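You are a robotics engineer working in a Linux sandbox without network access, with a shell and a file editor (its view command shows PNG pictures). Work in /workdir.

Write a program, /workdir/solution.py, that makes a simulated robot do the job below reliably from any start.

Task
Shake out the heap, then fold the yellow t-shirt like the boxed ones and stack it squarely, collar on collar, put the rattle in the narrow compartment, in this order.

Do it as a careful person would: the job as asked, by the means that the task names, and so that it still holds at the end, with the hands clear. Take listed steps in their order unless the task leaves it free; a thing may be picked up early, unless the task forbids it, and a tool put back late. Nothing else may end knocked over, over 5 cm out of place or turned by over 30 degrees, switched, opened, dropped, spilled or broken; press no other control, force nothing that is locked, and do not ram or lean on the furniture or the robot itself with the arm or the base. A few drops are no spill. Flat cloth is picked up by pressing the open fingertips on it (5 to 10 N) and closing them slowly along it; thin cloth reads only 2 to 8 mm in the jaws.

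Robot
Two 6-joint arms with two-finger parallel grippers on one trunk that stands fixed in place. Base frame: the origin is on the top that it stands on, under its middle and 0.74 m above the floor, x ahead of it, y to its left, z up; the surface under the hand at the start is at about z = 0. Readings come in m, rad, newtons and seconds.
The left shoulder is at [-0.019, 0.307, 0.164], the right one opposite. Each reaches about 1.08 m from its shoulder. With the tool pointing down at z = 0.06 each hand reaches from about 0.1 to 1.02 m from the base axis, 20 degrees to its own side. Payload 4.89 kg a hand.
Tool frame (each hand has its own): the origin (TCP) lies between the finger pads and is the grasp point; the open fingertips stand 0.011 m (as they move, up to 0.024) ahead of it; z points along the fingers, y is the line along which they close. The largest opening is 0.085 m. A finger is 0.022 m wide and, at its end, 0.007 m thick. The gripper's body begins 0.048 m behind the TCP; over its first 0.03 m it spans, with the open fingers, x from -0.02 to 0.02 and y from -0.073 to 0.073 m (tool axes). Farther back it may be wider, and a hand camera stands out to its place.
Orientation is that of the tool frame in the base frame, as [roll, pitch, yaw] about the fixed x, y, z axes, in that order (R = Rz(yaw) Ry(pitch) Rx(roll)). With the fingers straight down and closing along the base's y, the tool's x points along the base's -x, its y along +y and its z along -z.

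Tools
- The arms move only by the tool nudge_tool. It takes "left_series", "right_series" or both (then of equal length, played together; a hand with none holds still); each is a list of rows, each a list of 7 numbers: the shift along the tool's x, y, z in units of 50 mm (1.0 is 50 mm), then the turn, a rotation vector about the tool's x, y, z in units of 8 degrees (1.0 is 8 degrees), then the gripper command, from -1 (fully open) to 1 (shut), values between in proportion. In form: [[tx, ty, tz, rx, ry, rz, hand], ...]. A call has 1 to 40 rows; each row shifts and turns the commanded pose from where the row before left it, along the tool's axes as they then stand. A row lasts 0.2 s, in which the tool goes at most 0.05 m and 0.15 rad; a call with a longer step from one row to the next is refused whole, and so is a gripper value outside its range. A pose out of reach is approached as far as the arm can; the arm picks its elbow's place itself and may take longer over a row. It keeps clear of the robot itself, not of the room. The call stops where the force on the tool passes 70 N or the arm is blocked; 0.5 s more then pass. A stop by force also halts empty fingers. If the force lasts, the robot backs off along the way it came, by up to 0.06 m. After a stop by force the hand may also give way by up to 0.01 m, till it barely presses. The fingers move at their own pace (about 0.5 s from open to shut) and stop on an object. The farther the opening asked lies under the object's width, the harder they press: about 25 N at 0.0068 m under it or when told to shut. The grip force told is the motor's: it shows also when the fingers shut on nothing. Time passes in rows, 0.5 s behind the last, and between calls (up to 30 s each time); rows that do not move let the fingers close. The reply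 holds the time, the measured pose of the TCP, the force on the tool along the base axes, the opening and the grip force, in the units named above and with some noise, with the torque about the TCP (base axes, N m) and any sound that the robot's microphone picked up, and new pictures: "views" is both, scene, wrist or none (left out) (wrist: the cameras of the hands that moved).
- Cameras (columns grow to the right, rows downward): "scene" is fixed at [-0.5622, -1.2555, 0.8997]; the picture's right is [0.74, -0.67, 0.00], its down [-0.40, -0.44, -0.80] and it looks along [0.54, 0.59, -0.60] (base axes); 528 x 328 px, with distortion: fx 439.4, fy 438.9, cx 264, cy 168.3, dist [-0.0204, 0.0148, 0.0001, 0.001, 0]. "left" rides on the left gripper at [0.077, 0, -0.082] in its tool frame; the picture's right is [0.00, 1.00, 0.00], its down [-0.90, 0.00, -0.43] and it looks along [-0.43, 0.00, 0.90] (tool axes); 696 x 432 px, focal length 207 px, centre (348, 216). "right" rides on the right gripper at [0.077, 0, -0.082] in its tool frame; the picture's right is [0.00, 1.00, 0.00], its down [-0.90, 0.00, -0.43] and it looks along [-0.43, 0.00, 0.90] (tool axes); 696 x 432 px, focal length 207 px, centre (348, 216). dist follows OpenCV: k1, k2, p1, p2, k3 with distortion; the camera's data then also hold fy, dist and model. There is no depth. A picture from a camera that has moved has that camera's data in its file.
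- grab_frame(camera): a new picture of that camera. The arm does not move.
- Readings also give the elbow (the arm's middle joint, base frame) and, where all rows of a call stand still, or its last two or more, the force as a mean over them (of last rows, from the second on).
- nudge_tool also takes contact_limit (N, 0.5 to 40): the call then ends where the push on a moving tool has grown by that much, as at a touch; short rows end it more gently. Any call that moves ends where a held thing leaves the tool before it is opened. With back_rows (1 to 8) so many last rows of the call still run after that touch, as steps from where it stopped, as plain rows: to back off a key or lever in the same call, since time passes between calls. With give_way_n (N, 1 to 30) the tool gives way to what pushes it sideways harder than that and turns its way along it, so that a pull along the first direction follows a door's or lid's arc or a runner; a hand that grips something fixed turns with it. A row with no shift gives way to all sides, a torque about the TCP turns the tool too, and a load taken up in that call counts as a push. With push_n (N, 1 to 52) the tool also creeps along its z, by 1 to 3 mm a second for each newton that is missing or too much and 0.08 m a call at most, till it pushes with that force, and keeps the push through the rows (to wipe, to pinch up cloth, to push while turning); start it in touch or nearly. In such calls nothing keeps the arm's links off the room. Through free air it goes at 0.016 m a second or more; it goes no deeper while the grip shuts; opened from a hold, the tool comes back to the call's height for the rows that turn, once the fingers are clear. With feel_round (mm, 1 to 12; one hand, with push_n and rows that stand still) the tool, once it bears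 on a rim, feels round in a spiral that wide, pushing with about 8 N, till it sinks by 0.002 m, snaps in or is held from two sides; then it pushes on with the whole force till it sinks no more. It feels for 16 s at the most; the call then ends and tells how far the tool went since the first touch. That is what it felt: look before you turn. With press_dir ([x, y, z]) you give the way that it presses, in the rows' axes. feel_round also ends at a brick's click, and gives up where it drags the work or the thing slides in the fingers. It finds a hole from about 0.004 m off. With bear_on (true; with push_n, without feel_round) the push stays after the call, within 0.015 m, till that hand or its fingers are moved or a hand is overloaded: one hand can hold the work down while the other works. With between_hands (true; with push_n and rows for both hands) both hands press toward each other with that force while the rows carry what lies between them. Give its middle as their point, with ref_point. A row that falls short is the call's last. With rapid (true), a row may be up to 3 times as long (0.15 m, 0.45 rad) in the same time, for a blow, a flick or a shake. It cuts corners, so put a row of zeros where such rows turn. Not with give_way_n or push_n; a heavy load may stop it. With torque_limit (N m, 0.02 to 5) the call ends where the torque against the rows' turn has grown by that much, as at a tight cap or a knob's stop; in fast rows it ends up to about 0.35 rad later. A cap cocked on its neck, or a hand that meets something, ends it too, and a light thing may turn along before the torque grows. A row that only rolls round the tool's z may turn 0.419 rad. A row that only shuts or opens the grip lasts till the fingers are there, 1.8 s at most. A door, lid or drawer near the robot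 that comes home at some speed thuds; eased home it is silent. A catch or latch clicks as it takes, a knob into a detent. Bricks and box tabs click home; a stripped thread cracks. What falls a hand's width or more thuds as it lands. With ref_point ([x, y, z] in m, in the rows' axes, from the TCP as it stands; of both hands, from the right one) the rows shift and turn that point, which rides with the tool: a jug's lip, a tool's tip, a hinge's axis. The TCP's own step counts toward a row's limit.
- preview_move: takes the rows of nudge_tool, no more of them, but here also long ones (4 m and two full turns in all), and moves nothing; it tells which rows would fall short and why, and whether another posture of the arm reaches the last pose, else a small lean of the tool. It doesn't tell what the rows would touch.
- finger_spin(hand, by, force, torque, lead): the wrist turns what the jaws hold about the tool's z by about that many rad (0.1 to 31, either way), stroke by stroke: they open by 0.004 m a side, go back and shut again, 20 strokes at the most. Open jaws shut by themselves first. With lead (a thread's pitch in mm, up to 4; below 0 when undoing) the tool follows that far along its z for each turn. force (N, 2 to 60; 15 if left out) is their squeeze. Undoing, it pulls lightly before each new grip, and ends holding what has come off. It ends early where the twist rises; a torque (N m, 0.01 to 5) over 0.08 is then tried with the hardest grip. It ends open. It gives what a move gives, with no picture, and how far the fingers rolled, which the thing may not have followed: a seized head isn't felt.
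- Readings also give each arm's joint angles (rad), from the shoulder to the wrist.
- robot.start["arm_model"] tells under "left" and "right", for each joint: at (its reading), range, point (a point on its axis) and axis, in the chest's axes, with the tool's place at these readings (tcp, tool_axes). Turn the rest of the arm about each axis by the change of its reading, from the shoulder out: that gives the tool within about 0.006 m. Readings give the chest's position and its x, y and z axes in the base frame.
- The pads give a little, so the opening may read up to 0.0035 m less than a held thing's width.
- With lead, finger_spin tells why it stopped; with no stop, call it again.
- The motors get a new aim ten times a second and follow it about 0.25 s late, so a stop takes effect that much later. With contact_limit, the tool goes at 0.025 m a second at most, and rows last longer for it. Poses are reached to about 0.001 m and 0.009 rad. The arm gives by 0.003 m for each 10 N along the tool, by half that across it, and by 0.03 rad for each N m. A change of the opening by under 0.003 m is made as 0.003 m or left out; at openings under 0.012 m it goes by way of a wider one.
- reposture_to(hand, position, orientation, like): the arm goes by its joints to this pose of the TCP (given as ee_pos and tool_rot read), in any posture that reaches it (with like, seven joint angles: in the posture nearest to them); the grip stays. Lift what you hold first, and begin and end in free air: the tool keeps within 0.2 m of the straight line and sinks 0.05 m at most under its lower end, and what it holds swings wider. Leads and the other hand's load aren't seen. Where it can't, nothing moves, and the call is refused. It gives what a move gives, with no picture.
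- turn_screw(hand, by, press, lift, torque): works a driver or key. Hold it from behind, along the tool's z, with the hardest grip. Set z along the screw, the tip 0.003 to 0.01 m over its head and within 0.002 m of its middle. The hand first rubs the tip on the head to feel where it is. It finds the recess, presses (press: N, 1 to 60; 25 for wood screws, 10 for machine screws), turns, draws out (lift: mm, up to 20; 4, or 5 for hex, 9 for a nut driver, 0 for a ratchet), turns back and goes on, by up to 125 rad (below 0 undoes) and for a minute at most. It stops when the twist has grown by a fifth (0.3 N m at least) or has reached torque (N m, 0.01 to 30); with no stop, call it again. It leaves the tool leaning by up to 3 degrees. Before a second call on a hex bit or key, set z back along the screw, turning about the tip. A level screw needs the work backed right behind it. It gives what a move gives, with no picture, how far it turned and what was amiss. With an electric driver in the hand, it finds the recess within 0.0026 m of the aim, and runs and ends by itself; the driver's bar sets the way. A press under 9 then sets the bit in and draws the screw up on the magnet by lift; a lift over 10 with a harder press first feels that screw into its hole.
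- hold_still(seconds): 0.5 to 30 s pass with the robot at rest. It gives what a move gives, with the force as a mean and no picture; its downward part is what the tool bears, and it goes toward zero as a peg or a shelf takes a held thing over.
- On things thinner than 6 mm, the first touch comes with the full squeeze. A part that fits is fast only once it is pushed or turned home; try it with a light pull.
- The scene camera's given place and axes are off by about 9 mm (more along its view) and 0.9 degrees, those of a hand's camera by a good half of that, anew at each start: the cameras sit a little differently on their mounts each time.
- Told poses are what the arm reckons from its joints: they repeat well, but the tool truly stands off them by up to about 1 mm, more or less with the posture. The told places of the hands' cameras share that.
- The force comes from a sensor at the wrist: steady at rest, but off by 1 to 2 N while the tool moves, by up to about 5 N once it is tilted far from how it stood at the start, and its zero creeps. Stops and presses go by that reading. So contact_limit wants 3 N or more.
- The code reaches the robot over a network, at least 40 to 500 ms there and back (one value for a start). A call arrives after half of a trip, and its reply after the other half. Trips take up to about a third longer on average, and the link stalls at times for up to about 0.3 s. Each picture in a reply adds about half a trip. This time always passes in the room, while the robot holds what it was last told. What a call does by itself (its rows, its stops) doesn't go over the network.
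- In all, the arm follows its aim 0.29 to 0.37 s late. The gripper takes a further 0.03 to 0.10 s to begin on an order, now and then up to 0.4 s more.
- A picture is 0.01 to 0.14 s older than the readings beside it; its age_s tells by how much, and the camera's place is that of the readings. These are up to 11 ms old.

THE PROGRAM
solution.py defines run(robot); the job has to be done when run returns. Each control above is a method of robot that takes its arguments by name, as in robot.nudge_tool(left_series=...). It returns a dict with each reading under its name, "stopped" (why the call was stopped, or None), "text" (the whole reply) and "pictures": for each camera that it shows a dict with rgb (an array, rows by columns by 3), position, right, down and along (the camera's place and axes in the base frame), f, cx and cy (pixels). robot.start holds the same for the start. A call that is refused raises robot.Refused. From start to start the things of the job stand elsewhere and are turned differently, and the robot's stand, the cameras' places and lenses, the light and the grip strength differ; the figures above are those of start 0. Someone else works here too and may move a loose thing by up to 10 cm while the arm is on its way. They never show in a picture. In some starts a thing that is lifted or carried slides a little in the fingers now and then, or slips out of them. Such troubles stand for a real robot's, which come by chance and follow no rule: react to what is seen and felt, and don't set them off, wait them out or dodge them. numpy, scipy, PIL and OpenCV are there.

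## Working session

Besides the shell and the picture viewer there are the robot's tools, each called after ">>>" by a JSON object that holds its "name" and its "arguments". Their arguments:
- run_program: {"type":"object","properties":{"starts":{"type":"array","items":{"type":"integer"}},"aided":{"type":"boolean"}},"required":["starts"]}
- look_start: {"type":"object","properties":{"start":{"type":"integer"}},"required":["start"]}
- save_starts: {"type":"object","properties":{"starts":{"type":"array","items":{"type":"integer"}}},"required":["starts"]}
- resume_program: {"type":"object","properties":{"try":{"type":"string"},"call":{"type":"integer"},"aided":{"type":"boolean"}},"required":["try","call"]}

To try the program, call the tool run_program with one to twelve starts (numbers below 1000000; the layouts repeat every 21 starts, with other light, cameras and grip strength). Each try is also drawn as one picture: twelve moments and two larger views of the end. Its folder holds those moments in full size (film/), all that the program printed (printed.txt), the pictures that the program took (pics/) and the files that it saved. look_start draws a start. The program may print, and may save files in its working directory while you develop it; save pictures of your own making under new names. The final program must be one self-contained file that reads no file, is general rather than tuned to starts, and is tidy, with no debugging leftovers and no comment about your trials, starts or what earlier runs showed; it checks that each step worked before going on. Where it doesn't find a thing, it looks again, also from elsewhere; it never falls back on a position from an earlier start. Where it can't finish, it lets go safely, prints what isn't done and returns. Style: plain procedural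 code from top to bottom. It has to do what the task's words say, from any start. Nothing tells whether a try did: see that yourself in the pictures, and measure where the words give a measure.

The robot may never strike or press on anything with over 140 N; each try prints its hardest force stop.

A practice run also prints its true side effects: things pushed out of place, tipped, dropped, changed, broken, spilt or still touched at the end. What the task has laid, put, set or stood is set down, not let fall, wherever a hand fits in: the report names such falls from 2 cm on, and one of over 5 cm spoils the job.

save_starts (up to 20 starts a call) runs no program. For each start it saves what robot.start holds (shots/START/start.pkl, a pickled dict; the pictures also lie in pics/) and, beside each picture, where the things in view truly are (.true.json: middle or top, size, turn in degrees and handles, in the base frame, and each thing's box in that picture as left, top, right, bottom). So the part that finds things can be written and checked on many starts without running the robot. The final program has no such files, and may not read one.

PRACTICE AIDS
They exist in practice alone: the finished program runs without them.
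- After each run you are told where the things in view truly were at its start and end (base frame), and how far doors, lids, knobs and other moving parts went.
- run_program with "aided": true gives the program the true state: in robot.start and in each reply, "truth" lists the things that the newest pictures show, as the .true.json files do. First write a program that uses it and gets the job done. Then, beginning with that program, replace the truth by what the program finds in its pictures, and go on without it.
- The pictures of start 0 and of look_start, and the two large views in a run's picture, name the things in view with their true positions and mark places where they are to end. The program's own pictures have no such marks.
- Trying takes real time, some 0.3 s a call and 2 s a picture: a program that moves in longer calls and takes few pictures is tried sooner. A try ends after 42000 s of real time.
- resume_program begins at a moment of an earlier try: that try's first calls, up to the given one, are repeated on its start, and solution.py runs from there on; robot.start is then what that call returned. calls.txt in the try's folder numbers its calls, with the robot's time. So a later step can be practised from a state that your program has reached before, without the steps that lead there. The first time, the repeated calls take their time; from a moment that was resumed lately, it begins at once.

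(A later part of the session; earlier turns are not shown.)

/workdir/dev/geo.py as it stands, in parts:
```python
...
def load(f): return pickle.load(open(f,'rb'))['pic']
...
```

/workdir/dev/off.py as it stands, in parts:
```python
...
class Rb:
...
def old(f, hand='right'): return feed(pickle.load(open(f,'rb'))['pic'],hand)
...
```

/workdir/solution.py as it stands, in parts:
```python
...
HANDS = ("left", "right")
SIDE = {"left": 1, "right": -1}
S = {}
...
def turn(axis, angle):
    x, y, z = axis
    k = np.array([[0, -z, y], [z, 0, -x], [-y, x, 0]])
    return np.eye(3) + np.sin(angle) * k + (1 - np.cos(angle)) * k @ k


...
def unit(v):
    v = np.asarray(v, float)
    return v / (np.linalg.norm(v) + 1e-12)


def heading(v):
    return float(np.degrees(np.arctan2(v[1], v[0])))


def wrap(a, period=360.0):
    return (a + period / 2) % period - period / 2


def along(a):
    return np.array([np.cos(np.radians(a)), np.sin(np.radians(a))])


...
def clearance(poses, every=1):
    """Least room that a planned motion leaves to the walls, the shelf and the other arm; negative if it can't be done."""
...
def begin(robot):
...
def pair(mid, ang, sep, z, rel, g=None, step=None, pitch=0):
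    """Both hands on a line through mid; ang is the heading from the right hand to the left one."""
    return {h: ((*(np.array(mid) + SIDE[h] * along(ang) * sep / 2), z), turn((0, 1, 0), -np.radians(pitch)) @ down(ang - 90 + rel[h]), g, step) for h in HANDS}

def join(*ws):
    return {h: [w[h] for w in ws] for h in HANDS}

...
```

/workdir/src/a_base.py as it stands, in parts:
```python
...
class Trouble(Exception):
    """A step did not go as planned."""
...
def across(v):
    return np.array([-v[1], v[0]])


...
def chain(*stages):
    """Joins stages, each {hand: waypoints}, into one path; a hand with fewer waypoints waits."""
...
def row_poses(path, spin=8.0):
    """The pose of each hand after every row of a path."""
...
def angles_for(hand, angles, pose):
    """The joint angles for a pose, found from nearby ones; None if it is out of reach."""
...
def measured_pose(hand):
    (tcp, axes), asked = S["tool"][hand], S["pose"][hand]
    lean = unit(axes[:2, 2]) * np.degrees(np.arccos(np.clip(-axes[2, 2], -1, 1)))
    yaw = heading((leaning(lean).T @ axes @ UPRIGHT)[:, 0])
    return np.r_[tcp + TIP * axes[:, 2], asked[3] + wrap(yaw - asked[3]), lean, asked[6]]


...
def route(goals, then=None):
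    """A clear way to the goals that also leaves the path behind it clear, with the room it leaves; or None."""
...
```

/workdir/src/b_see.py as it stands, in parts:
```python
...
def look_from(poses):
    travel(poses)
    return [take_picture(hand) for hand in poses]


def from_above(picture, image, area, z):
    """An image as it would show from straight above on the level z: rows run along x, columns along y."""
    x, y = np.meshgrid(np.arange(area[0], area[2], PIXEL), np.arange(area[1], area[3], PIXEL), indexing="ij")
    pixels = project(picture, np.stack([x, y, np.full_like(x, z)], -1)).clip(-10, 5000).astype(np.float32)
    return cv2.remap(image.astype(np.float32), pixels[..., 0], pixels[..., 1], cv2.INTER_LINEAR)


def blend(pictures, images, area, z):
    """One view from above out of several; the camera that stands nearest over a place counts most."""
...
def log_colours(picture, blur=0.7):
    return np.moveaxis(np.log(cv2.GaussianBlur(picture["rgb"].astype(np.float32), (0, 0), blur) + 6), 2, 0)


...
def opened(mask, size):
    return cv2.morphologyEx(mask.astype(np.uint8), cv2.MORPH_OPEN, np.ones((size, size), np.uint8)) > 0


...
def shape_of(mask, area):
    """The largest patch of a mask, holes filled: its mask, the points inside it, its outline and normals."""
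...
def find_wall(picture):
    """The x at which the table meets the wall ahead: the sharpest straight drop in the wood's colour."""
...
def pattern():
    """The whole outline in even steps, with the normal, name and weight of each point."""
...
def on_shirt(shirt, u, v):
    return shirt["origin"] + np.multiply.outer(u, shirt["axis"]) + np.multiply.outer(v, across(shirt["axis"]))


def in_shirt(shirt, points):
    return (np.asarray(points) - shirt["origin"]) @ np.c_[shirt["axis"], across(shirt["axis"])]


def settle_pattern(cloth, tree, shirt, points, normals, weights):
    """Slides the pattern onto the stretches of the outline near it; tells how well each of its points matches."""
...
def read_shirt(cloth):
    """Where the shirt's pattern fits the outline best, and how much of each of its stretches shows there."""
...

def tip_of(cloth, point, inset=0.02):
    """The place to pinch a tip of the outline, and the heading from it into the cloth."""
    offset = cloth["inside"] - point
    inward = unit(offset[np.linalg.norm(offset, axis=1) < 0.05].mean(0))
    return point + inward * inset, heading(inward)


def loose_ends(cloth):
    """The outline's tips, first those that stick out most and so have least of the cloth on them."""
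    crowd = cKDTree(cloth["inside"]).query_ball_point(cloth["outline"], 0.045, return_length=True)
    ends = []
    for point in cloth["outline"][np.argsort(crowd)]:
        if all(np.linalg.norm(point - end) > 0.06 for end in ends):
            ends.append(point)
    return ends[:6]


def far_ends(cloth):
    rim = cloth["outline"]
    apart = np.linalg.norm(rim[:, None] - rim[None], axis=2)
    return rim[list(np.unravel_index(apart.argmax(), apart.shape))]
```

View /workdir/v/a.png

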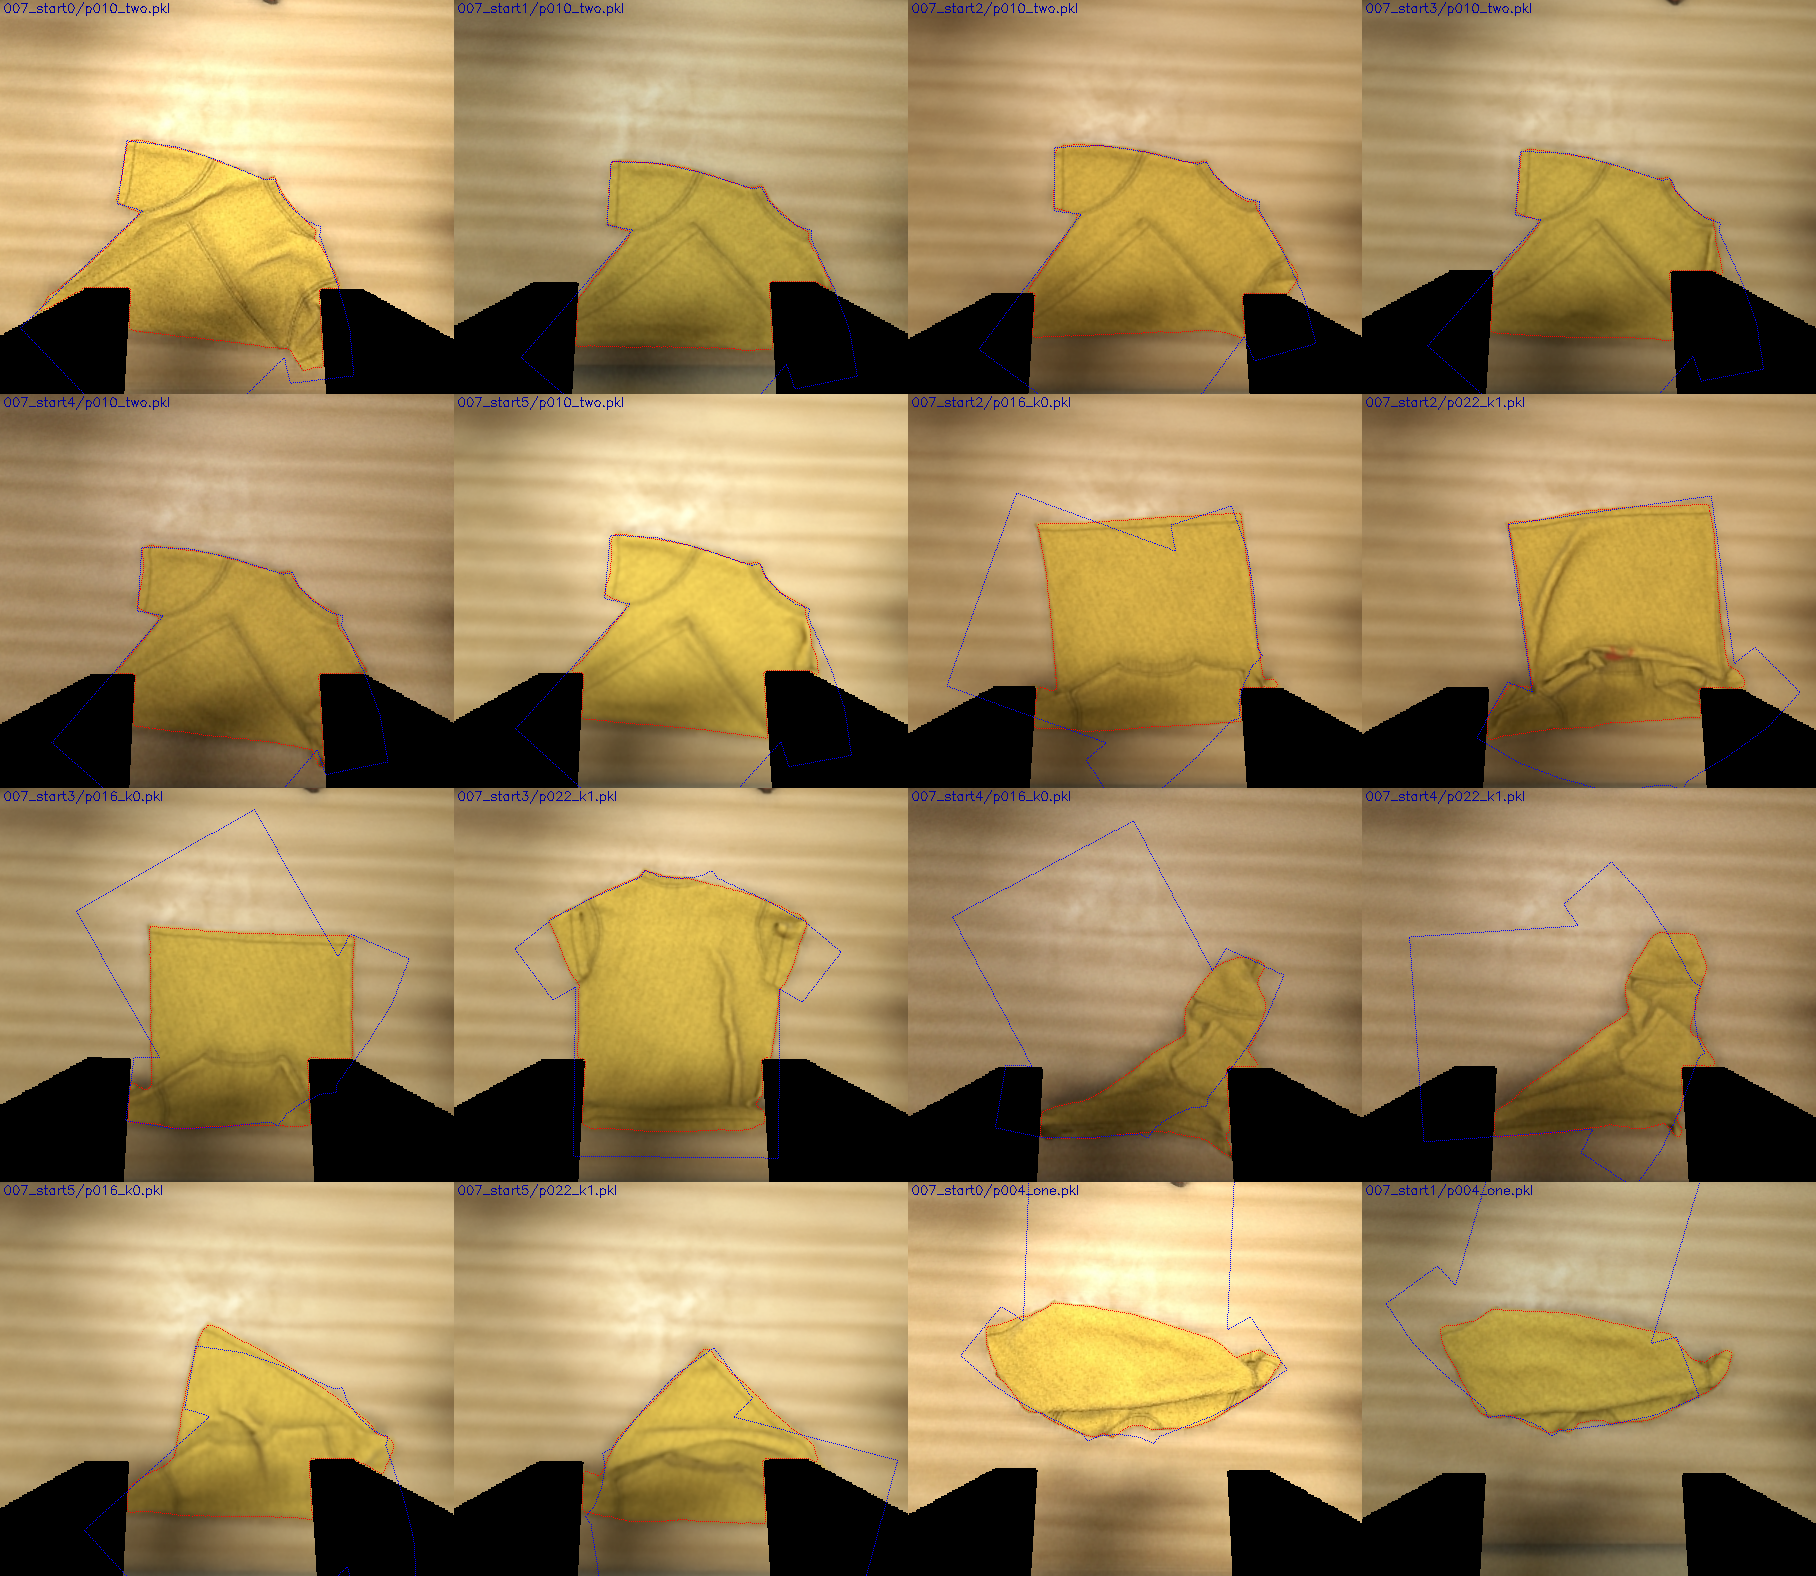

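View /workdir/v/b.png

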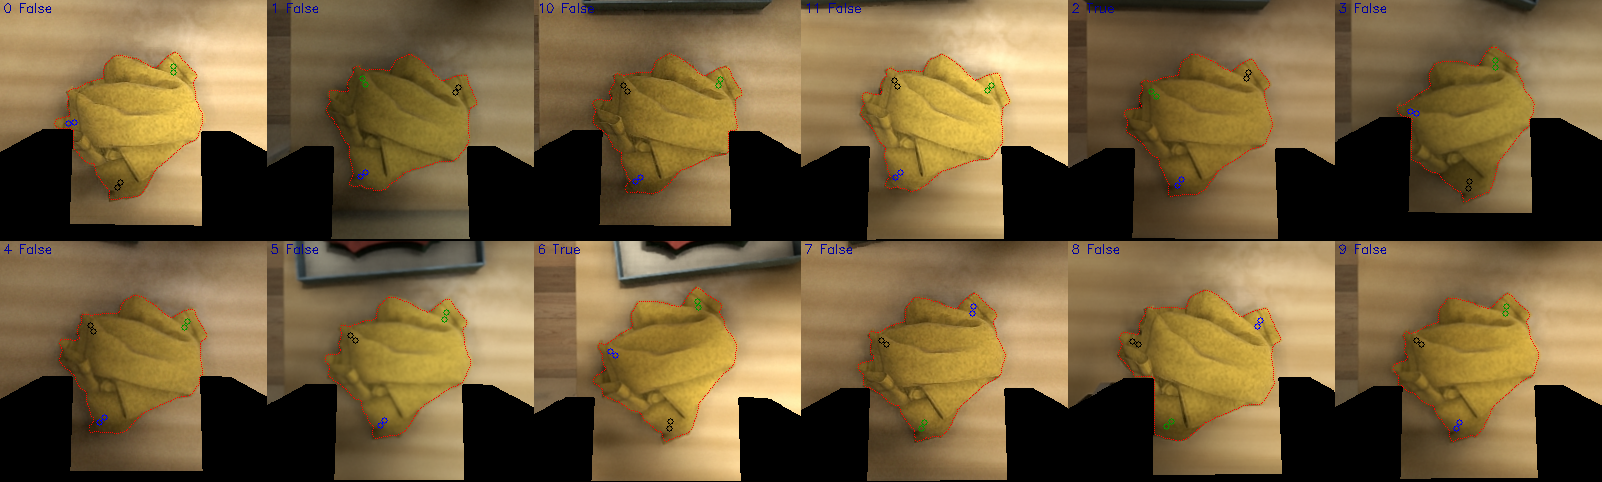

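```bash
cd /workdir/src; python - <<'E'
s=open('b_see.py').read()
a=s.index('def tip_of'); b=s.index('def loose_ends')
s=s[:a]+'''def tip_of(cloth, point):
    """The place to pinch a tip of the outline, and the heading from it into the cloth."""
    distance = np.linalg.norm(cloth["inside"] - point, axis=1)
    place = cloth["inside"][distance < 0.037].mean(0)
    return place, heading(cloth["inside"][distance < 0.09].mean(0) - place)


'''+s[b:]
s+='''def rectangle(shape, axis):
    """A folded shirt as a rectangle: origin in the middle of one end, axis about as given, length and width."""
    rim, normals = shape["outline"], shape["normals"]
    for _ in range(3):
        u, slopes = rim @ axis, []
        middle = np.abs(u - (u.min() + u.max()) / 2) < 0.36 * np.ptp(u)
        sides = [middle & (normals @ across(axis) * side > 0.8) for side in (-1, 1)]
        if min(side.sum() for side in sides) < 8:
            break
        slopes = [np.polyfit(u[side], rim[side] @ across(axis), 1)[0] for side in sides]
        axis = unit(axis + np.mean(slopes) * across(axis))
    u, v = rim @ axis, rim @ across(axis)
    low, high = [np.median(v[side]) for side in sides] if slopes else (v.min(), v.max())
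    end = np.median(np.sort(u)[-int(0.6 * (high - low) / 0.003):])
    return {"origin": u.min() * axis + (low + high) / 2 * across(axis), "axis": axis,
            "length": end - u.min(), "width": high - low}


def find_pile(pictures):
    """The top shirt in the box, as a rectangle whose origin is at the collar, with its height; or None."""
    area = (-0.10, -1.05, 0.60, -0.40)
    colours = [log_colours(picture) for picture in pictures]
    redness = [(red - green).clip(0, 0.9) * (red > np.log(35)) for red, green, _ in colours]
    rough = shape_of(opened(blend(pictures, redness, area, 0.045)[0] > 0.6, 5), area)
    if rough is None or rough["size"] < 0.02:
        return None
    area = (*(rough["outline"].min(0) - 0.03), *(rough["outline"].max(0) + 0.03))
    levels = np.arange(0.015, 0.09, 0.002)
    unlike = [np.std([from_above(*pair, area, z) > 0.55 for pair in zip(pictures, redness)], axis=0).sum() for z in levels]
    top = levels[np.argmin(gaussian_filter1d(unlike, 1))]
    shape = shape_of(opened(blend(pictures, redness, area, top)[0] > 0.5, 5), area)
    corners = cv2.boxPoints(cv2.minAreaRect(shape["outline"].astype(np.float32)))
    axis = unit(max(corners[1] - corners[0], corners[2] - corners[1], key=np.linalg.norm))
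    u = shape["inside"] @ axis
    if np.sum(u < u.min() + 0.02) > np.sum(u > u.max() - 0.02):
        axis = -axis
    return {**rectangle(shape, axis), "top": top}


'''
open('b_see.py','w').write(s)
E
cat > c_do.py <<'E'
# ---------------------------------------------------------------- looking for things

OVER_MIDDLE = {hand: at((0.43, MIDDLE + 0.14 * SIDE[hand]), 0.29, -90 * SIDE[hand], (0, 0), WIDE) for hand in HANDS}
OVER_SIDES = {"left": at((0.43, 0.27), 0.29, 0, (0, 0), WIDE), "right": at((0.46, -0.62), 0.29, 0, (0, 0), WIDE)}


def look_at(place, height=0.22):
    """A picture from right over a place, by the hand on its side."""
    hand = "left" if place[1] > MIDDLE + 0.12 else "right"
    for yaw in (0, -90 * SIDE[hand]):
        pose = at(np.minimum(place + 0.02 * along(yaw), (S["wall"] - 0.12, 0.36)), height, yaw, -6 * along(yaw), WIDE)
        if route({hand: pose}):
            return look_from({hand: pose})
    return []


def see_cloth(pictures=None, z=0.005):
    """Looks for the yellow cloth, from more and more places till all of it is in view."""
    pictures = pictures or look_from(OVER_MIDDLE)
    cloth = find_cloth(pictures, z)
    if cloth is None:
        pictures += look_from(OVER_SIDES) + look_from(OVER_MIDDLE)
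        cloth = find_cloth(pictures, z)
    if cloth is None:
        raise Trouble("the yellow shirt is not in sight")
    if not cloth["whole"]:
        cloth = find_cloth(pictures + look_at(cloth["inside"].mean(0), 0.29), z) or cloth
    return cloth


def see_pile():
    place = np.array([0.22, -0.74])
    for _ in range(3):
        pictures = []
        for shift in (-0.06, 0.06):
            pictures += look_from({"right": at(place + (0.09, shift), 0.25, 0, (-20, 0), WIDE)})
        pile = find_pile(pictures)
        if pile is None:
            place = place + (0.08, 0.08)
            continue
        return pile
    raise Trouble("the boxed shirts are not in sight")


# ---------------------------------------------------------------- pinching cloth

PRESS = -0.003      # where the fingertips are sent to press on cloth


def yaws_for(hand, closing, swing=0.0):
    """The yaws that close along a heading, first the one that turns the camera away from the other hand."""
    best = -45 * SIDE[hand] - swing
    first = best + wrap(closing - 90 - best, 180)
    return [first, first - 180 * np.sign(first - best or 1)]


def first_clear(plans):
    """Of several plans, each with "spots" to go down on and a "path" to follow from there, one that is clear."""
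    best = None
    for plan in plans:
        hover = {hand: spot + at(z=0.025, xy=0, yaw=0, lean=0, grip=0, pace=0) for hand, spot in plan["spots"].items()}
        down = {hand: [np.r_[spot[:7], 0.013]] for hand, spot in plan["spots"].items()}
        found = route(hover, chain(down, plan["path"]))
        if found and (best is None or found[1] > best["room"]):
            best = {**plan, "way": chain(found[0], down), "room": found[1]}
        if best and best["room"] > 0.012:
            break
    if best is None:
        raise Trouble("no clear way to take hold of the cloth")
    return best


def press(plan):
    """Brings the open fingertips down on the plan's spots, till they press gently."""
    move(plan["way"])
    for _ in range(3):
        push = {hand: S["force"][hand][2] for hand in plan["spots"]}
        wrong = {hand: [at(z=S["pose"][hand][2] + (force - 8) * 0.0004)] for hand, force in push.items()
                 if not 2.5 < force < 17}
        if not wrong:
            return
        move(wrong)


def closing(plan):
    """The rows that close the pressing fingers along the cloth; "drift" moves a hand on meanwhile."""
    path = {}
    for hand in plan["spots"]:
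        pose, drift = S["pose"][hand], np.asarray(plan.get("drift", {}).get(hand, (0.0, 0.0)))
        path[hand] = [at(pose[:2] + drift * i / 4, pose[2] + 0.0006 * i, pose[3] + 0.7 * (i % 2), grip=pose[6] * (1 - i / 4))
                      for i in range(1, 5)] + [at(z=pose[2] + 0.006)]
    return path


def holding(hands):
    return all(S["width"][hand] > 0.0012 for hand in hands)


def letting_go(z):
    return [at(z=z + 0.003, grip=0.02), at(z=z + 0.006, grip=0.04), at(z=z + 0.015, grip=0.045)]


def shaking(hands, z):
    return {hand: [at(z=height, pace=0.14) for height in (z + 0.11, z + 0.11, z, z) * 2] for hand in hands}


def set_down():
    """Lowers whatever the hands still hold onto the middle of the table, lets go, and rises."""
    for hand in HANDS:
        S["pose"][hand] = measured_pose(hand)
    shut = [hand for hand in HANDS if S["pose"][hand][6] < 0.01]
    if holding(shut) and shut or any(holding([hand]) for hand in shut):
        centre = np.mean([S["pose"][hand][:2] for hand in shut], axis=0)
        goal = np.array([0.52 if centre[0] < 0.42 else 0.33, np.clip(centre[1], -0.25, 0.05)])
        for shift in (goal - centre, (goal - centre) / 2, np.zeros(2)):
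            path = {hand: [at(S["pose"][hand][:2] + shift, 0.02, lean=(0, 0))] + letting_go(0.02) for hand in shut}
            if clearance(path) > 0.002:
                move(path)
                break
    move({hand: [at(grip=max(S["pose"][hand][6], 0.04)), at(z=max(S["pose"][hand][2], 0.12))] for hand in HANDS})


# ---------------------------------------------------------------- shaking out

def shake_by_one_end(cloth):
    """Lifts the cloth by a loose end, shakes it, and draws it out along the table."""
    def plans():
        ends = loose_ends(cloth)
        for end in sorted(ends[:3], key=lambda end: np.linalg.norm(end - (0.35, MIDDLE))) + ends[3:]:
            place, inward = tip_of(cloth, end)
            for hand in HANDS[::-1] if place[1] < 0.15 else HANDS:
                side = SIDE[hand]
                for yaw in yaws_for(hand, inward + 90):
                    hang = at((0.35, MIDDLE + 0.25 * side), 0.46, DRAG_YAW(yaw, inward))
                    lift = [at(z=0.03), at(((place[0] + 0.35) / 2, place[1] - 0.08 * side), 0.28), hang]
                    lay = [at((0.36, MIDDLE - 0.19 * side), 0.45), at((0.42, MIDDLE + 0.18 * side), 0.03),
                           at((0.42, MIDDLE + 0.24 * side), 0.008), *letting_go(0.008), at(z=0.13)]
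                    yield {"spots": {hand: at(place, PRESS, yaw, (0, 0), 0.045)}, "hand": hand, "lift": lift, "lay": lay,
                           "path": chain({hand: lift}, shaking([hand], 0.46), {hand: lay})}

    plan = first_clear(plans())
    hand = plan["hand"]
    press(plan)
    move(chain(closing(plan), {hand: plan["lift"]}))
    if not holding([hand]):
        raise Trouble("the pinch came up empty")
    move(shaking([hand], 0.46), rapid=True)
    move({hand: plan["lay"]})


def DRAG_YAW(yaw, inward):
    return 0


def side_by_side(x, apart, z, yaws, lean=0.0, pace=0.047):
    return {hand: [at((x, MIDDLE + SIDE[hand] * apart / 2), z, yaws[hand], (lean, 0), pace=pace)] for hand in HANDS}


def laying(way, apart, hang, yaws, lean):
    """Lays what hangs from both hands on the table, moving away from the robot (way 1) or toward it (-1)."""
    far = min(S["wall"] - 0.085, 0.645)
    first, last = (0.21, far) if way > 0 else (far + 0.0006 * lean, 0.245 if apart < 0.33 else 0.30)
    return chain(side_by_side(first, apart, hang, yaws, lean), side_by_side(last - 0.05 * way, apart, 0.03, yaws),
                 side_by_side(last, apart, 0.007, yaws, pace=0.028),
                 {hand: letting_go(0.007) + [at(z=0.13)] for hand in HANDS})


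def shake_by_two(grips, hang, longest, way_for):
    """Lifts the cloth by two grips (place, closing heading, opening), draws it taut, shakes it and lays it down."""
    def plans():
        for left, right in sorted((grips, grips[::-1]), key=lambda pair: pair[1][0][1] - pair[0][0][1]):
            grip, line = {"left": left, "right": right}, left[0] - right[0]
            swing, middle = wrap(90 - heading(line)), (left[0] + right[0]) / 2
            if abs(swing) > 115:
                continue
            way = way_for(swing)
            drift = {hand: -SIDE[hand] * along(grip[hand][1]) * (along(grip[hand][1]) @ unit(line)) * grip[hand][2] / 2
                     for hand in HANDS}
            apart = min(np.linalg.norm(line + drift["left"] - drift["right"]), longest - 0.02)
            options = {hand: yaws_for(hand, grip[hand][1], swing) for hand in HANDS}
            for pick in ((0, 0), (0, 1), (1, 0)):
                yaw = {hand: options[hand][k] for hand, k in zip(HANDS, pick)}
                held = {hand: yaw[hand] + swing for hand in HANDS}
                halfway = {hand: [at(z=0.025), at((middle + (0.31, MIDDLE)) / 2 + SIDE[hand] * apart / 2 * along(90 - swing / 2),
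                                                  0.6 * hang, yaw[hand] + swing / 2)] for hand in HANDS}
                lift = chain(halfway, side_by_side(0.31, apart, hang + 0.01, held))
                for lean in (-22, -32) if way > 0 else (0, 25, 40, 52):
                    yield {"spots": {hand: at(grip[hand][0], PRESS, yaw[hand], (0, 0), grip[hand][2]) for hand in HANDS},
                           "drift": drift, "lift": lift, "held": held, "way_to_lay": way, "lean": lean,
                           "path": chain(lift, shaking(HANDS, hang + 0.01), laying(way, longest - 0.06, hang, held, lean))}

    plan = first_clear(plans())
    press(plan)
    move(chain(closing(plan), plan["lift"]))
    if not holding(HANDS):
        raise Trouble("a pinch came up empty")
    move(side_by_side(0.31, longest, hang + 0.01, plan["held"], pace=0.005), contact_limit=3.0)
    apart = np.linalg.norm(S["pose"]["left"][:2] - S["pose"]["right"][:2]) - 0.012
    move(chain(side_by_side(0.31, apart, hang + 0.01, plan["held"]), shaking(HANDS, hang + 0.01)), rapid=True)
    move(laying(plan["way_to_lay"], apart, hang, plan["held"], plan["lean"]))


def shake_by_far_ends(cloth):
    grips = [(place, inward + 90, 0.045) for place, inward in (tip_of(cloth, end) for end in far_ends(cloth))]
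    shake_by_two(grips, 0.31, 0.54, lambda swing: -1)


SHOULDER = (0.125, 0, 0.04)


def shake_by_shoulders(cloth, shirt):
    """Leaves the shirt on its front: the side that faces the way the hands go ends up underneath."""
    v, skew, opening = SHOULDER
    rim, grips = in_shirt(shirt, cloth["outline"]), []
    for side in (-1, 1):
        beside = rim[np.abs(rim[:, 1] - side * v) < 0.004, 0]
        top = beside.min() if len(beside) else 0.045
        place = on_shirt(shirt, top + (0.02 if skew < 45 else 0.003 + opening / 2), side * v)
        grips.append((place, heading(shirt["axis"]) + 90 - side * skew, opening))
    face = 1 if shirt["front_up"] else -1
    shake_by_two(grips, 0.39, 2 * v + 0.04, lambda swing: face * np.sign(along(heading(shirt["axis"]) + swing)[0]))


# ---------------------------------------------------------------- folding

def fold_over(grips, inward, landing):
    """Pinches an edge at two grips (point on the edge, opening, distance from the crease) and turns it over."""
    def plans():
        for tilt in FOLD_TILTS:
            for left, right in sorted((grips, grips[::-1]), key=lambda pair: pair[1][0][1] - pair[0][0][1]):
                grip, line = {"left": left, "right": right}, left[0] - right[0]
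                splay = unit(across(inward) * (across(inward) @ line)) * max(0, 0.20 - np.linalg.norm(line)) * 110
                spots, path, drift = {}, {}, {}
                for hand in HANDS:
                    edge, opening, depth = grip[hand]
                    lean, radius = -SIDE[hand] * splay, depth - 0.004 - opening
                    crease = edge + inward * depth
                    spots[hand] = (edge + inward * (0.004 + opening / 2), lean, opening)
                    drift[hand] = inward * opening / 2
                    path[hand] = [at(crease - inward * radius * np.cos(angle), 0.008 + 0.7 * radius * np.sin(angle)
                                     + (landing - 0.008) * angle / np.pi, lean=lean - inward * tilt * angle / np.pi, pace=0.035)
                                  for angle in np.linspace(0, np.pi, 7)[1:]]
                    end = crease + inward * radius
                    path[hand] += [at(z=landing + 0.004, grip=0.016), at(end + inward * 0.012, landing + 0.010, grip=0.03),
                                   at(end + inward * 0.035, landing + 0.03), at(z=0.13)]
                options = {hand: yaws_for(hand, heading(inward), wrap(90 - heading(line)) / 2) for hand in HANDS}
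                for pick in ((0, 0), (0, 1), (1, 0)):
                    yield {"spots": {hand: at(spots[hand][0], PRESS, options[hand][k], *spots[hand][1:])
                                     for hand, k in zip(HANDS, pick)}, "drift": drift, "path": path}

    plan = first_clear(plans())
    press(plan)
    move(chain(closing(plan), {hand: plan["path"][hand][:2] for hand in HANDS}))
    if not holding(HANDS):
        raise Trouble("a pinch came up empty")
    move({hand: plan["path"][hand][2:] for hand in HANDS})


FOLD_TILTS = (30, 15, 0)


def follow_shirt(cloth, shirt):
    """The shirt's place, found again on those stretches of the pattern that the folds have left."""
    points, normals, _, weights = pattern()
    tree = cKDTree(np.c_[cloth["outline"], 0.012 * cloth["normals"]])
    return settle_pattern(cloth, tree, shirt, points, normals, weights)[0]


def fold_side(cloth, shirt, side, crease):
    rim = in_shirt(shirt, cloth["outline"]) * (1, side)
    sleeve = rim[np.abs(rim[:, 0] - 0.125) < 0.02]
    hem = rim[np.abs(rim[:, 0] - (rim[:, 0].max() - 0.03)) < 0.008]
    grips = []
    for (u, v), opening in ((sleeve[sleeve[:, 1].argmax()], 0.04), (hem[hem[:, 1].argmax()], 0.03)):
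        v = v - (0.006 if opening > 0.035 else 0)
        grips.append((on_shirt(shirt, u, side * v), opening, v - crease))
    fold_over(grips, -side * across(shirt["axis"]), 0.016)


def fold_hem(cloth, shirt, crease):
    rim, grips = in_shirt(shirt, cloth["outline"]), []
    for side in (-1, 1):
        u = rim[np.abs(rim[:, 1] - side * 0.064) < 0.005, 0].max()
        grips.append((on_shirt(shirt, u, side * 0.064), 0.04, u - crease))
    fold_over(grips, -shirt["axis"], 0.028)


# ---------------------------------------------------------------- stacking

PICK = (0, 0.05)


def stack(pack, pile):
    """Takes the folded shirt by the middle of its fold and lays it, turned over, on the pile."""
    tilt, opening = PICK
    inward, back = -pack["axis"], pile["axis"]
    fold = on_shirt(pack, pack["length"], 0.0)
    lower = fold - inward * 0.004
    slant = np.radians(tilt)
    spot = lower + inward * np.cos(slant) * opening / 2
    goal = on_shirt(pile, (pile["length"] + pack["length"]) / 2 - 0.012, 0.0)
    hang = pack["length"] + 0.015

    def plans():
        for yaw in yaws_for("right", heading(inward)):
            swing = wrap(heading(back) - heading(inward) + 90) - 90
            for end_yaw in (yaw + swing, yaw + swing + 360):
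                for lean in (40, 25):
                    lift = [at(z=0.03), at(fold + inward * 0.08, hang, lean=(0, 0))]
                    carry = [at((0.42, -0.40), pile["top"] + hang + 0.02, (yaw + end_yaw) / 2, pace=0.04),
                             at(goal - back * (hang + 0.005), yaw=end_yaw, pace=0.04), at(), at()]
                    lay = [at(goal - back * 0.04, pile["top"] + 0.035, lean=-back * lean, pace=0.03),
                           at(goal, pile["top"] + 0.014, pace=0.02)]
                    leave = [at(z=pile["top"] + 0.018, grip=0.016), at(goal + back * 0.008, pile["top"] + 0.022, grip=0.03),
                             at(goal + back * 0.04, pile["top"] + 0.04, pace=0.02), at(z=0.16)]
                    yield {"spots": {"right": at(spot, PRESS + np.sin(slant) * (opening / 2 + 0.007), yaw, inward * tilt, opening)},
                           "lift": lift, "carry": carry, "lay": lay, "leave": leave, "path": {"right": lift + carry + lay + leave}}

    plan = first_clear(plans())
    press(plan)
    pose = S["pose"]["right"]
    shut = [at(pose[:2] + inward * (0.008 * i / 4 if tilt else 0) - inward * np.cos(slant) * opening / 2 * i / 4 * (1 if tilt else 0),
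               pose[2] + 0.0006 * i - np.sin(slant) * opening / 2 * i / 4, pose[3] + 0.7 * (i % 2), grip=opening * (1 - i / 4)) for i in range(1, 5)]
    move({"right": shut + [at(z=0.01)] + plan["lift"]})
    if not holding(["right"]):
        raise Trouble("the pinch came up empty")
    move({"right": plan["carry"]})
    move({"right": plan["lay"] + plan["leave"]})


E
cat > /workdir/dev/hooks.py <<'E'
# ---------------------------------------------------------------- development hooks
import time, pickle, traceback
np.set_printoptions(precision=3, suppress=True, linewidth=200)
D = {"n": 0}
def print(*a):
    with open("log.txt", "a") as f: f.write(" ".join(str(x) for x in a) + "\n")
def spy(robot):
    for name in ("nudge_tool", "grab_frame"):
        pass
class Spy:
    def __init__(s, robot):
        s.r = robot; s.Refused = robot.Refused; s.start = dict(robot.start); D["truth"] = s.start.get("truth"); D["t"] = s.start.get("t", 0); D["call"] = 0
        if "arm_model" not in s.start:
            o = pickle.load(open("/workdir/shots/0/start.pkl", "rb")); s.start["arm_model"] = o["arm_model"]; s.start.setdefault("chest position", o["chest position"])
    def nudge_tool(s, **kw):
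        t0 = time.time(); r = s.r.nudge_tool(**kw); D["call"] += 1
        hs = [h for h in HANDS if h + "_series" in kw]
        print("%3d move %2d rows t=%.1f dt=%.1f real %.0f" % (D["call"], len(kw[hs[0] + "_series"]), r["t"], r["t"] - D["t"], time.time() - t0),
              *["%s %s w=%.4f F=%s" % (h[0], np.array(r[h + "_ee_pos"]), r[h + "_width"], r[h + "_force"]) for h in hs], (r["stopped"] or "")[:110])
        if "sound" in r["text"] or "heard" in r["text"]: print("      ", [l for l in r["text"].split("\n") if "sound" in l or "heard" in l])
        D["t"] = r["t"]
        return r
    def grab_frame(s, **kw):
        r = s.r.grab_frame(**kw); D["call"] += 1
        if r.get("truth"): D["truth"] = r["truth"]
        return r
    def __getattr__(s, k): return getattr(s.r, k)
def tee():
    for t in D.get("truth") or []:
        if t["name"].startswith("yellow"): return {k: v for k, v in t.items() if k not in ("name", "box")}
def save(name, **kw):
    D["n"] += 1
    pickle.dump({**kw, "truth": D.get("truth"), "wall": S["wall"], "call": D["call"], "pose": dict(S["pose"])}, open("p%03d_%s.pkl" % (D["n"], name), "wb"))
def slim(pictures): return [{**p, "free": p["free"].astype(np.float16)} for p in pictures]
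_find_cloth, _find_pile, _first_clear = find_cloth, find_pile, first_clear
def find_cloth(pictures, z=0.005):
    c = _find_cloth(pictures, z); save("cloth", pictures=slim(pictures), z=z)
    print("  p%03d cloth" % D["n"], None if c is None else "size %.4f whole %s print %d" % (c["size"], c["whole"], len(c["print"])), tee())
    return c
def find_pile(pictures):
    c = _find_pile(pictures); save("pile", pictures=slim(pictures)); print("  p%03d pile" % D["n"], c, [t for t in D.get("truth") or [] if "narrow" in t["name"]]); return c
def first_clear(plans):
    t0 = time.process_time(); p = _first_clear(plans); print("  plan room %.3f cpu %.1f" % (p["room"], time.process_time() - t0), {h: v[:7] for h, v in p["spots"].items()}, p.get("lean", ""), p.get("way_to_lay", "")); return p
def shows(sh): return "score %.2f front %s " % (sh["score"], sh["front_up"]) + " ".join("%s %.1f/%.1f" % (k[:3], *sh["shows"][k]) for k in ("collar", "shoulder", "sleeve", "cuff", "side", "hem"))
def peek(*cams):
    for c in cams: save(c, pic=S["robot"].grab_frame(camera=c)["pictures"][c])
    print("  peek p%03d" % D["n"], tee())
def start_no():
    return [0.573, 0.552, 0.553, 0.579, 0.559, 0.52, 0.483, 0.504, 0.572, 0.548, 0.56, 0.545].index(round(tee()["centre"][0], 3))
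E
cat > /workdir/dev/e5.py <<'E'
_move = move
def move(path, **o):
    r = _move(path, **o)
    if o.get("rapid") and D.get("watch"): peek("scene")
    return r
def run(robot):
    global SHOULDER, PICK, DRAG_YAW, FOLD_TILTS
    begin(Spy(robot)); v = start_no(); print("start", v)
    SH = [(0.125, 0, 0.04), (0.125, 90, 0.035), (0.095, 0, 0.04), (0.125, 0, 0.04), (0.125, 90, 0.035), (0.095, 0, 0.04)][v]
    SH2 = [(0.17, 0, 0.04), (0.125, 0, 0.04), (0.125, 45, 0.04), (0.15, -25, 0.04), (0.17, 90, 0.035), (0.17, 0, 0.04)][v]
    PICK = [(0, 0.05), (35, 0.055)][v % 2]
    if v >= 3: DRAG_YAW = lambda yaw, inward: -180 if yaw < 0 else 180
    try:
        pictures = look_from(OVER_SIDES); S["wall"] = find_wall(pictures[0]) - 0.003; print("wall", S["wall"])
        pile = see_pile()
        cloth = see_cloth(look_at(find_cloth(pictures)["inside"].mean(0)))
        shake_by_one_end(cloth)
        cloth = see_cloth()
        shake_by_far_ends(cloth)
        D["watch"] = 1
        for k in range(3):
            cloth = see_cloth(); shirt = read_shirt(cloth); print("  ", shows(shirt))
            s = shirt["shows"]
            if k and min(min(s[n]) for n in ("collar", "shoulder", "hem")) > 0.5 and not shirt["front_up"] and (k == 2 or min(s["sleeve"]) > 0.7): break
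            if k == 2: return
            if shirt["score"] < 0.85: shake_by_far_ends(cloth); continue
            SHOULDER = (SH, SH2)[k]
            shake_by_shoulders(cloth, shirt)
        for side in (1, -1):
            fold_side(cloth, shirt, side, pile["width"] / 2 + 0.002)
            cloth = see_cloth(); shirt = follow_shirt(cloth, shirt)
        fold_hem(cloth, shirt, pile["length"] + 0.006)
        cloth = see_cloth(look_at(on_shirt(shirt, 0.115, 0.0)), 0.012); pack = rectangle(cloth, shirt["axis"]); print("pack", pack)
        stack(pack, pile)
        c = on_shirt(pile, 0.115, 0.0)
        see_cloth(look_from({"right": at(c + (0.09, 0), 0.22, 0, (-20, 0), WIDE)}), 0.06)
        peek("scene")
    except Exception:
        print(traceback.format_exc())
E
cat > /workdir/dev/mk.sh <<'E'
cd /workdir; cat src/[a-y]_*.py dev/hooks.py dev/$1.py > solution.py
E
cat > /workdir/dev/dry.py <<'E'
# kinematics-only dry run of the steps on drawn shirts
exec(open('/workdir/dev/off.py').read())
class Dry(Rb):
    def __init__(s, st):
        Rb.__init__(s, st); s.r=dict(s.start); s.t=0; s.rows=0
    def nudge_tool(s, views='none', rapid=False, **kw):
        r=dict(s.r)
        for h in HANDS:
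            rows=kw.get(h+'_series')
            if not rows: continue
            assert len(rows)<=40
            p=np.array(r[h+'_ee_pos']); R=Rotation.from_euler('xyz',r[h+'_tool_rot']).as_matrix(); q=np.array(r[h+'_joint angles'])
            for w in rows:
                w=np.array(w); k=3 if rapid else 1
                assert np.linalg.norm(w[:3])<=k+1e-6 and np.linalg.norm(w[3:6])*np.radians(8)<=0.15*k+1e-6 and abs(w[6])<=1,w
                p=p+R@w[:3]*0.05; R=R@turn(w[3:6]*np.radians(8)); S['tool'][h]=(p,R); q2=angles_for(h,q,measured_pose(h)); assert q2 is not None,('reach',h,p); q=q2
            r[h+'_ee_pos']=list(p); r[h+'_tool_rot']=list(Rotation.from_matrix(R).as_euler('xyz')); r[h+'_joint angles']=list(q); r[h+'_width']=max(0.004,(1-w[6])/2*0.085); n=len(rows)
            r[h+'_force']=[0,0,8 if p[2]<0.04 else 0]
        s.t+=0.2*n+0.9; s.r=r; r['stopped']=None; return r
def drawn(poly):
    area=(-0.1,-1.0,0.75,0.56); m=np.zeros((567,1040),np.uint8)
    cv2.fillPoly(m,[np.int32(((np.array(poly)-area[:2])/PIXEL)[:,::-1])],1); c=shape_of(m>0,area); c['print']=[]; c['whole']=True; return c
def drawn_shirt(o,a):
    sh={'origin':np.array(o,float),'axis':along(a),'front_up':False}; return drawn(on_shirt(sh,*pattern()[0].T)),sh
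_fc=first_clear
def first_clear(plans):
    t0=time.time(); p=_fc(plans); print('   room %.3f cpu %.1f'%(p['room'],time.time()-t0),{h:v[:6] for h,v in p['spots'].items()},p.get('lean',''),p.get('way_to_lay',''), {h:v[-1][:6] for h,v in row_poses(p['path']).items()} if 0 else ''); return p
def tryit(name,f,*a):
    t=S['robot'].t; print(name)
    try: f(*a); print('   sim %.0f'%(S['robot'].t-t))
    except Trouble as e: print('   TROUBLE',e)
E
cd /workdir; cat > /tmp/b.py <<'E'
exec(open('/workdir/dev/dry.py').read())
for st,wall in ((1,0.688),(3,0.74)):
  for dy in (0,1):
    begin(Rb(st)); S['wall']=wall; heap=find_cloth([old(f'runs/006_start{st}/p001_right.pkl')])
    begin(Dry(st)); S['wall']=wall; print('=====',st)
    DRAG_YAW=(lambda yaw,inward: -180 if yaw<0 else 180) if dy else (lambda y,i:0)
    tryit('sides',travel,OVER_SIDES)
    for sh in (-0.06,0.06): tryit('pile',travel,{"right": at(np.array([0.22,-0.74]) + (0.09, sh), 0.25, 0, (-20, 0), WIDE)})
    tryit('A',shake_by_one_end,heap); tryit('look',travel,OVER_MIDDLE)
  tryit('B',shake_by_far_ends,drawn([(0.42,-0.29),(0.5,-0.1),(0.46,0.15),(0.34,0.05)])); tryit('look',travel,OVER_MIDDLE)
  for SHOULDER in ((0.125,0,0.04),(0.125,90,0.035),(0.095,0,0.04)):
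    tryit('C',shake_by_shoulders,*drawn_shirt((0.51,-0.10),137)); tryit('look',travel,OVER_MIDDLE)
  ox=min(wall-0.085,0.645)+0.05
  c,sh=drawn_shirt((ox,-0.04),180)
  for SHOULDER in ((0.17,0,0.04),(0.17,90,0.035)):
    tryit('C2',shake_by_shoulders,c,sh); tryit('look',travel,OVER_MIDDLE)
  SHOULDER=(0.125,0,0.04); tryit('Cback',shake_by_shoulders,*drawn_shirt((0.2,-0.04),0)); tryit('look',travel,OVER_MIDDLE)
  for side in (1,-1): tryit('side',fold_side,c,sh,side,0.097); tryit('look',travel,OVER_MIDDLE)
  tryit('hem',fold_hem,c,sh,0.235); tryit('look',travel,OVER_MIDDLE)
  for PICK in ((0,0.05),(35,0.055)):
   for pc,pa in (((0.17,-0.65),0),((0.27,-0.81),19),((0.2,-0.7),-19)):
    pile={'origin':np.array(pc)+along(pa)*0.115,'axis':-along(pa),'length':0.229,'width':0.189,'top':0.046}
    tryit('stack',stack,{**sh,'length':0.229,'width':0.189},pile); tryit('look',travel,OVER_MIDDLE)
E
python /tmp/b.py 2>&1 | grep -v '^look' | cut -c1-200
```

```text
===== 1
sides
   sim 3
pile
   sim 2
pile
   sim 2
A
   TROUBLE no clear way to take hold of the cloth
   sim 4
===== 1
sides
   sim 3
pile
   sim 2
pile
   sim 2
A
   TROUBLE no clear way to take hold of the cloth
   sim 4
B
   room 0.022 cpu 0.0 {'left': array([   0.451,    0.126,   -0.003, -111.061,    0.   ,    0.   ]), 'right': array([ 0.421, -0.265, -0.003, 86.544,  0.   ,  0.   ])} 0 -1 
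   sim 19
   sim 2
C
   room 0.030 cpu 0.0 {'left': array([  0.552,   0.032,  -0.003, -43.   ,   0.   ,   0.   ]), 'right': array([  0.383,  -0.152,  -0.003, -43.   ,   0.   ,   0.   ])} -22 1.0 
   sim 20
   sim 4
C
   room 0.014 cpu 0.0 {'left': array([   0.551,    0.032,   -0.003, -133.   ,    0.   ,    0.   ]), 'right': array([ 0.382, -0.152, -0.003, 47.   ,  0.   ,  0.   ])} -22 1.0 
   sim 17
   sim 2
C
   TROUBLE no clear way to take hold of the cloth
   sim 2
C2
   room 0.030 cpu 0.0 {'left': array([ 0.57 ,  0.13 , -0.003,  0.   ,  0.   ,  0.   ]), 'right': array([ 0.571, -0.21 , -0.003,  0.   ,  0.   ,  0.   ])} -22 1.0 
   sim 19
   sim 4
C2
   room 0.014 cpu 0.0 {'left': array([  0.569,   0.13 ,  -0.003, -90.   ,   0.   ,   0.   ]), 'right': array([ 0.57 , -0.21 , -0.003, 90.   ,  0.   ,  0.   ])} -22 1.0 
   sim 17
   sim 2
Cback
   room 0.030 cpu 0.6 {'left': array([ 0.258,  0.085, -0.003,  0.   ,  0.   ,  0.   ]), 'right': array([ 0.257, -0.165, -0.003,  0.   ,  0.   ,  0.   ])} 52 -1.0 
   sim 20
   sim 4
side
   room 0.030 cpu 0.0 {'left': array([ 0.244, -0.176, -0.003,  0.   ,  0.   , -0.   ]), 'right': array([ 0.53 , -0.255, -0.003,  0.   , -0.   ,  0.   ])}   
   sim 11
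   sim 4
side
   room 0.053 cpu 0.0 {'left': array([ 0.531,  0.173, -0.003,  0.   , -0.   ,  0.   ]), 'right': array([ 0.259,  0.095, -0.003,  0.   ,  0.   , -0.   ])}   
   sim 11
   sim 4
hem
   room 0.012 cpu 1.9 {'left': array([  0.246,   0.024,  -0.003, -90.   ,  -0.   ,  -7.92 ]), 'right': array([ 0.246, -0.104, -0.003, 90.   ,  0.   ,  7.92 ])}   
   sim 13
   sim 2
stack
   room 0.037 cpu 0.0 {'right': array([ 0.445, -0.04 , -0.003, 90.   ,  0.   , -0.   ])}   
   sim 18
   TROUBLE no clear way for the hands
stack
   TROUBLE no clear way to take hold of the cloth
   TROUBLE no clear way for the hands
stack
   TROUBLE no clear way to take hold of the cloth
   TROUBLE no clear way for the hands
stack
   room 0.023 cpu 0.1 {'right': array([ 0.443, -0.04 ,  0.017, 90.   , 35.   , -0.   ])}   
   sim 21
   TROUBLE no clear way for the hands
stack
   room 0.023 cpu 0.1 {'right': array([ 0.443, -0.04 ,  0.017, 90.   , 35.   , -0.   ])}   
   sim 21
   sim 6
stack
   room 0.040 cpu 0.0 {'right': array([ 0.443, -0.04 ,  0.017, 90.   , 35.   , -0.   ])}   
   sim 19
   TROUBLE no clear way for the hands
===== 3
sides
   sim 3
pile
   sim 2
pile
   sim 2
A
   room 0.045 cpu 0.0 {'right': array([  0.49 ,  -0.708,  -0.003, -26.603,   0.   ,   0.   ])}   
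   sim 18
   sim 4
===== 3
sides
   sim 3
pile
   sim 2
pile
   sim 2
A
   TROUBLE no clear way to take hold of the cloth
   sim 4
B
   room 0.022 cpu 0.0 {'left': array([   0.451,    0.126,   -0.003, -111.061,    0.   ,    0.   ]), 'right': array([ 0.421, -0.265, -0.003, 86.544,  0.   ,  0.   ])} 0 -1 
   sim 19
   sim 2
C
   room 0.040 cpu 0.0 {'left': array([  0.552,   0.032,  -0.003, -43.   ,   0.   ,   0.   ]), 'right': array([  0.383,  -0.152,  -0.003, -43.   ,   0.   ,   0.   ])} -22 1.0 
   sim 21
   sim 4
C
   room 0.024 cpu 0.0 {'left': array([   0.551,    0.032,   -0.003, -133.   ,    0.   ,    0.   ]), 'right': array([ 0.382, -0.152, -0.003, 47.   ,  0.   ,  0.   ])} -22 1.0 
   sim 18
   sim 2
C
   TROUBLE no clear way to take hold of the cloth
   sim 2
C2
   room 0.031 cpu 0.0 {'left': array([ 0.612,  0.13 , -0.003,  0.   ,  0.   ,  0.   ]), 'right': array([ 0.613, -0.21 , -0.003,  0.   ,  0.   ,  0.   ])} -22 1.0 
   sim 20
   sim 4
C2
   room 0.024 cpu 0.0 {'left': array([  0.611,   0.13 ,  -0.003, -90.   ,   0.   ,   0.   ]), 'right': array([ 0.612, -0.21 , -0.003, 90.   ,  0.   ,  0.   ])} -22 1.0 
   sim 18
   sim 2
Cback
   room 0.018 cpu 0.4 {'left': array([ 0.258,  0.085, -0.003,  0.   ,  0.   ,  0.   ]), 'right': array([ 0.257, -0.165, -0.003,  0.   ,  0.   ,  0.   ])} 40 -1.0 
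   sim 20
   sim 4
side
   room 0.057 cpu 0.0 {'left': array([ 0.286, -0.176, -0.003,  0.   ,  0.   , -0.   ]), 'right': array([ 0.572, -0.255, -0.003,  0.   , -0.   ,  0.   ])}   
   sim 11
   sim 4
side
   room 0.062 cpu 0.0 {'left': array([ 0.573,  0.173, -0.003, -0.   , -0.   ,  0.   ]), 'right': array([ 0.301,  0.095, -0.003, -0.   ,  0.   , -0.   ])}   
   sim 11
   sim 4
hem
   room 0.022 cpu 1.3 {'left': array([  0.288,   0.024,  -0.003, -90.   ,  -0.   ,  -7.92 ]), 'right': array([ 0.288, -0.104, -0.003, 90.   ,  0.   ,  7.92 ])}   
   sim 10
   sim 3
stack
   room 0.047 cpu 0.0 {'right': array([ 0.487, -0.04 , -0.003, 90.   ,  0.   , -0.   ])}   
   sim 18
   TROUBLE no clear way for the hands
stack
   TROUBLE no clear way to take hold of the cloth
   TROUBLE no clear way for the hands
stack
   TROUBLE no clear way to take hold of the cloth
   TROUBLE no clear way for the hands
stack
   room 0.023 cpu 0.1 {'right': array([ 0.485, -0.04 ,  0.017, 90.   , 35.   , -0.   ])}   
   sim 21
   TROUBLE no clear way for the hands
stack
   room 0.023 cpu 0.1 {'right': array([ 0.485, -0.04 ,  0.017, 90.   , 35.   , -0.   ])}   
   sim 21
   sim 6
stack
   room 0.047 cpu 0.0 {'right': array([ 0.485, -0.04 ,  0.017, 90.   , 35.   , -0.   ])}   
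   sim 19
   TROUBLE no clear way for the hands
```

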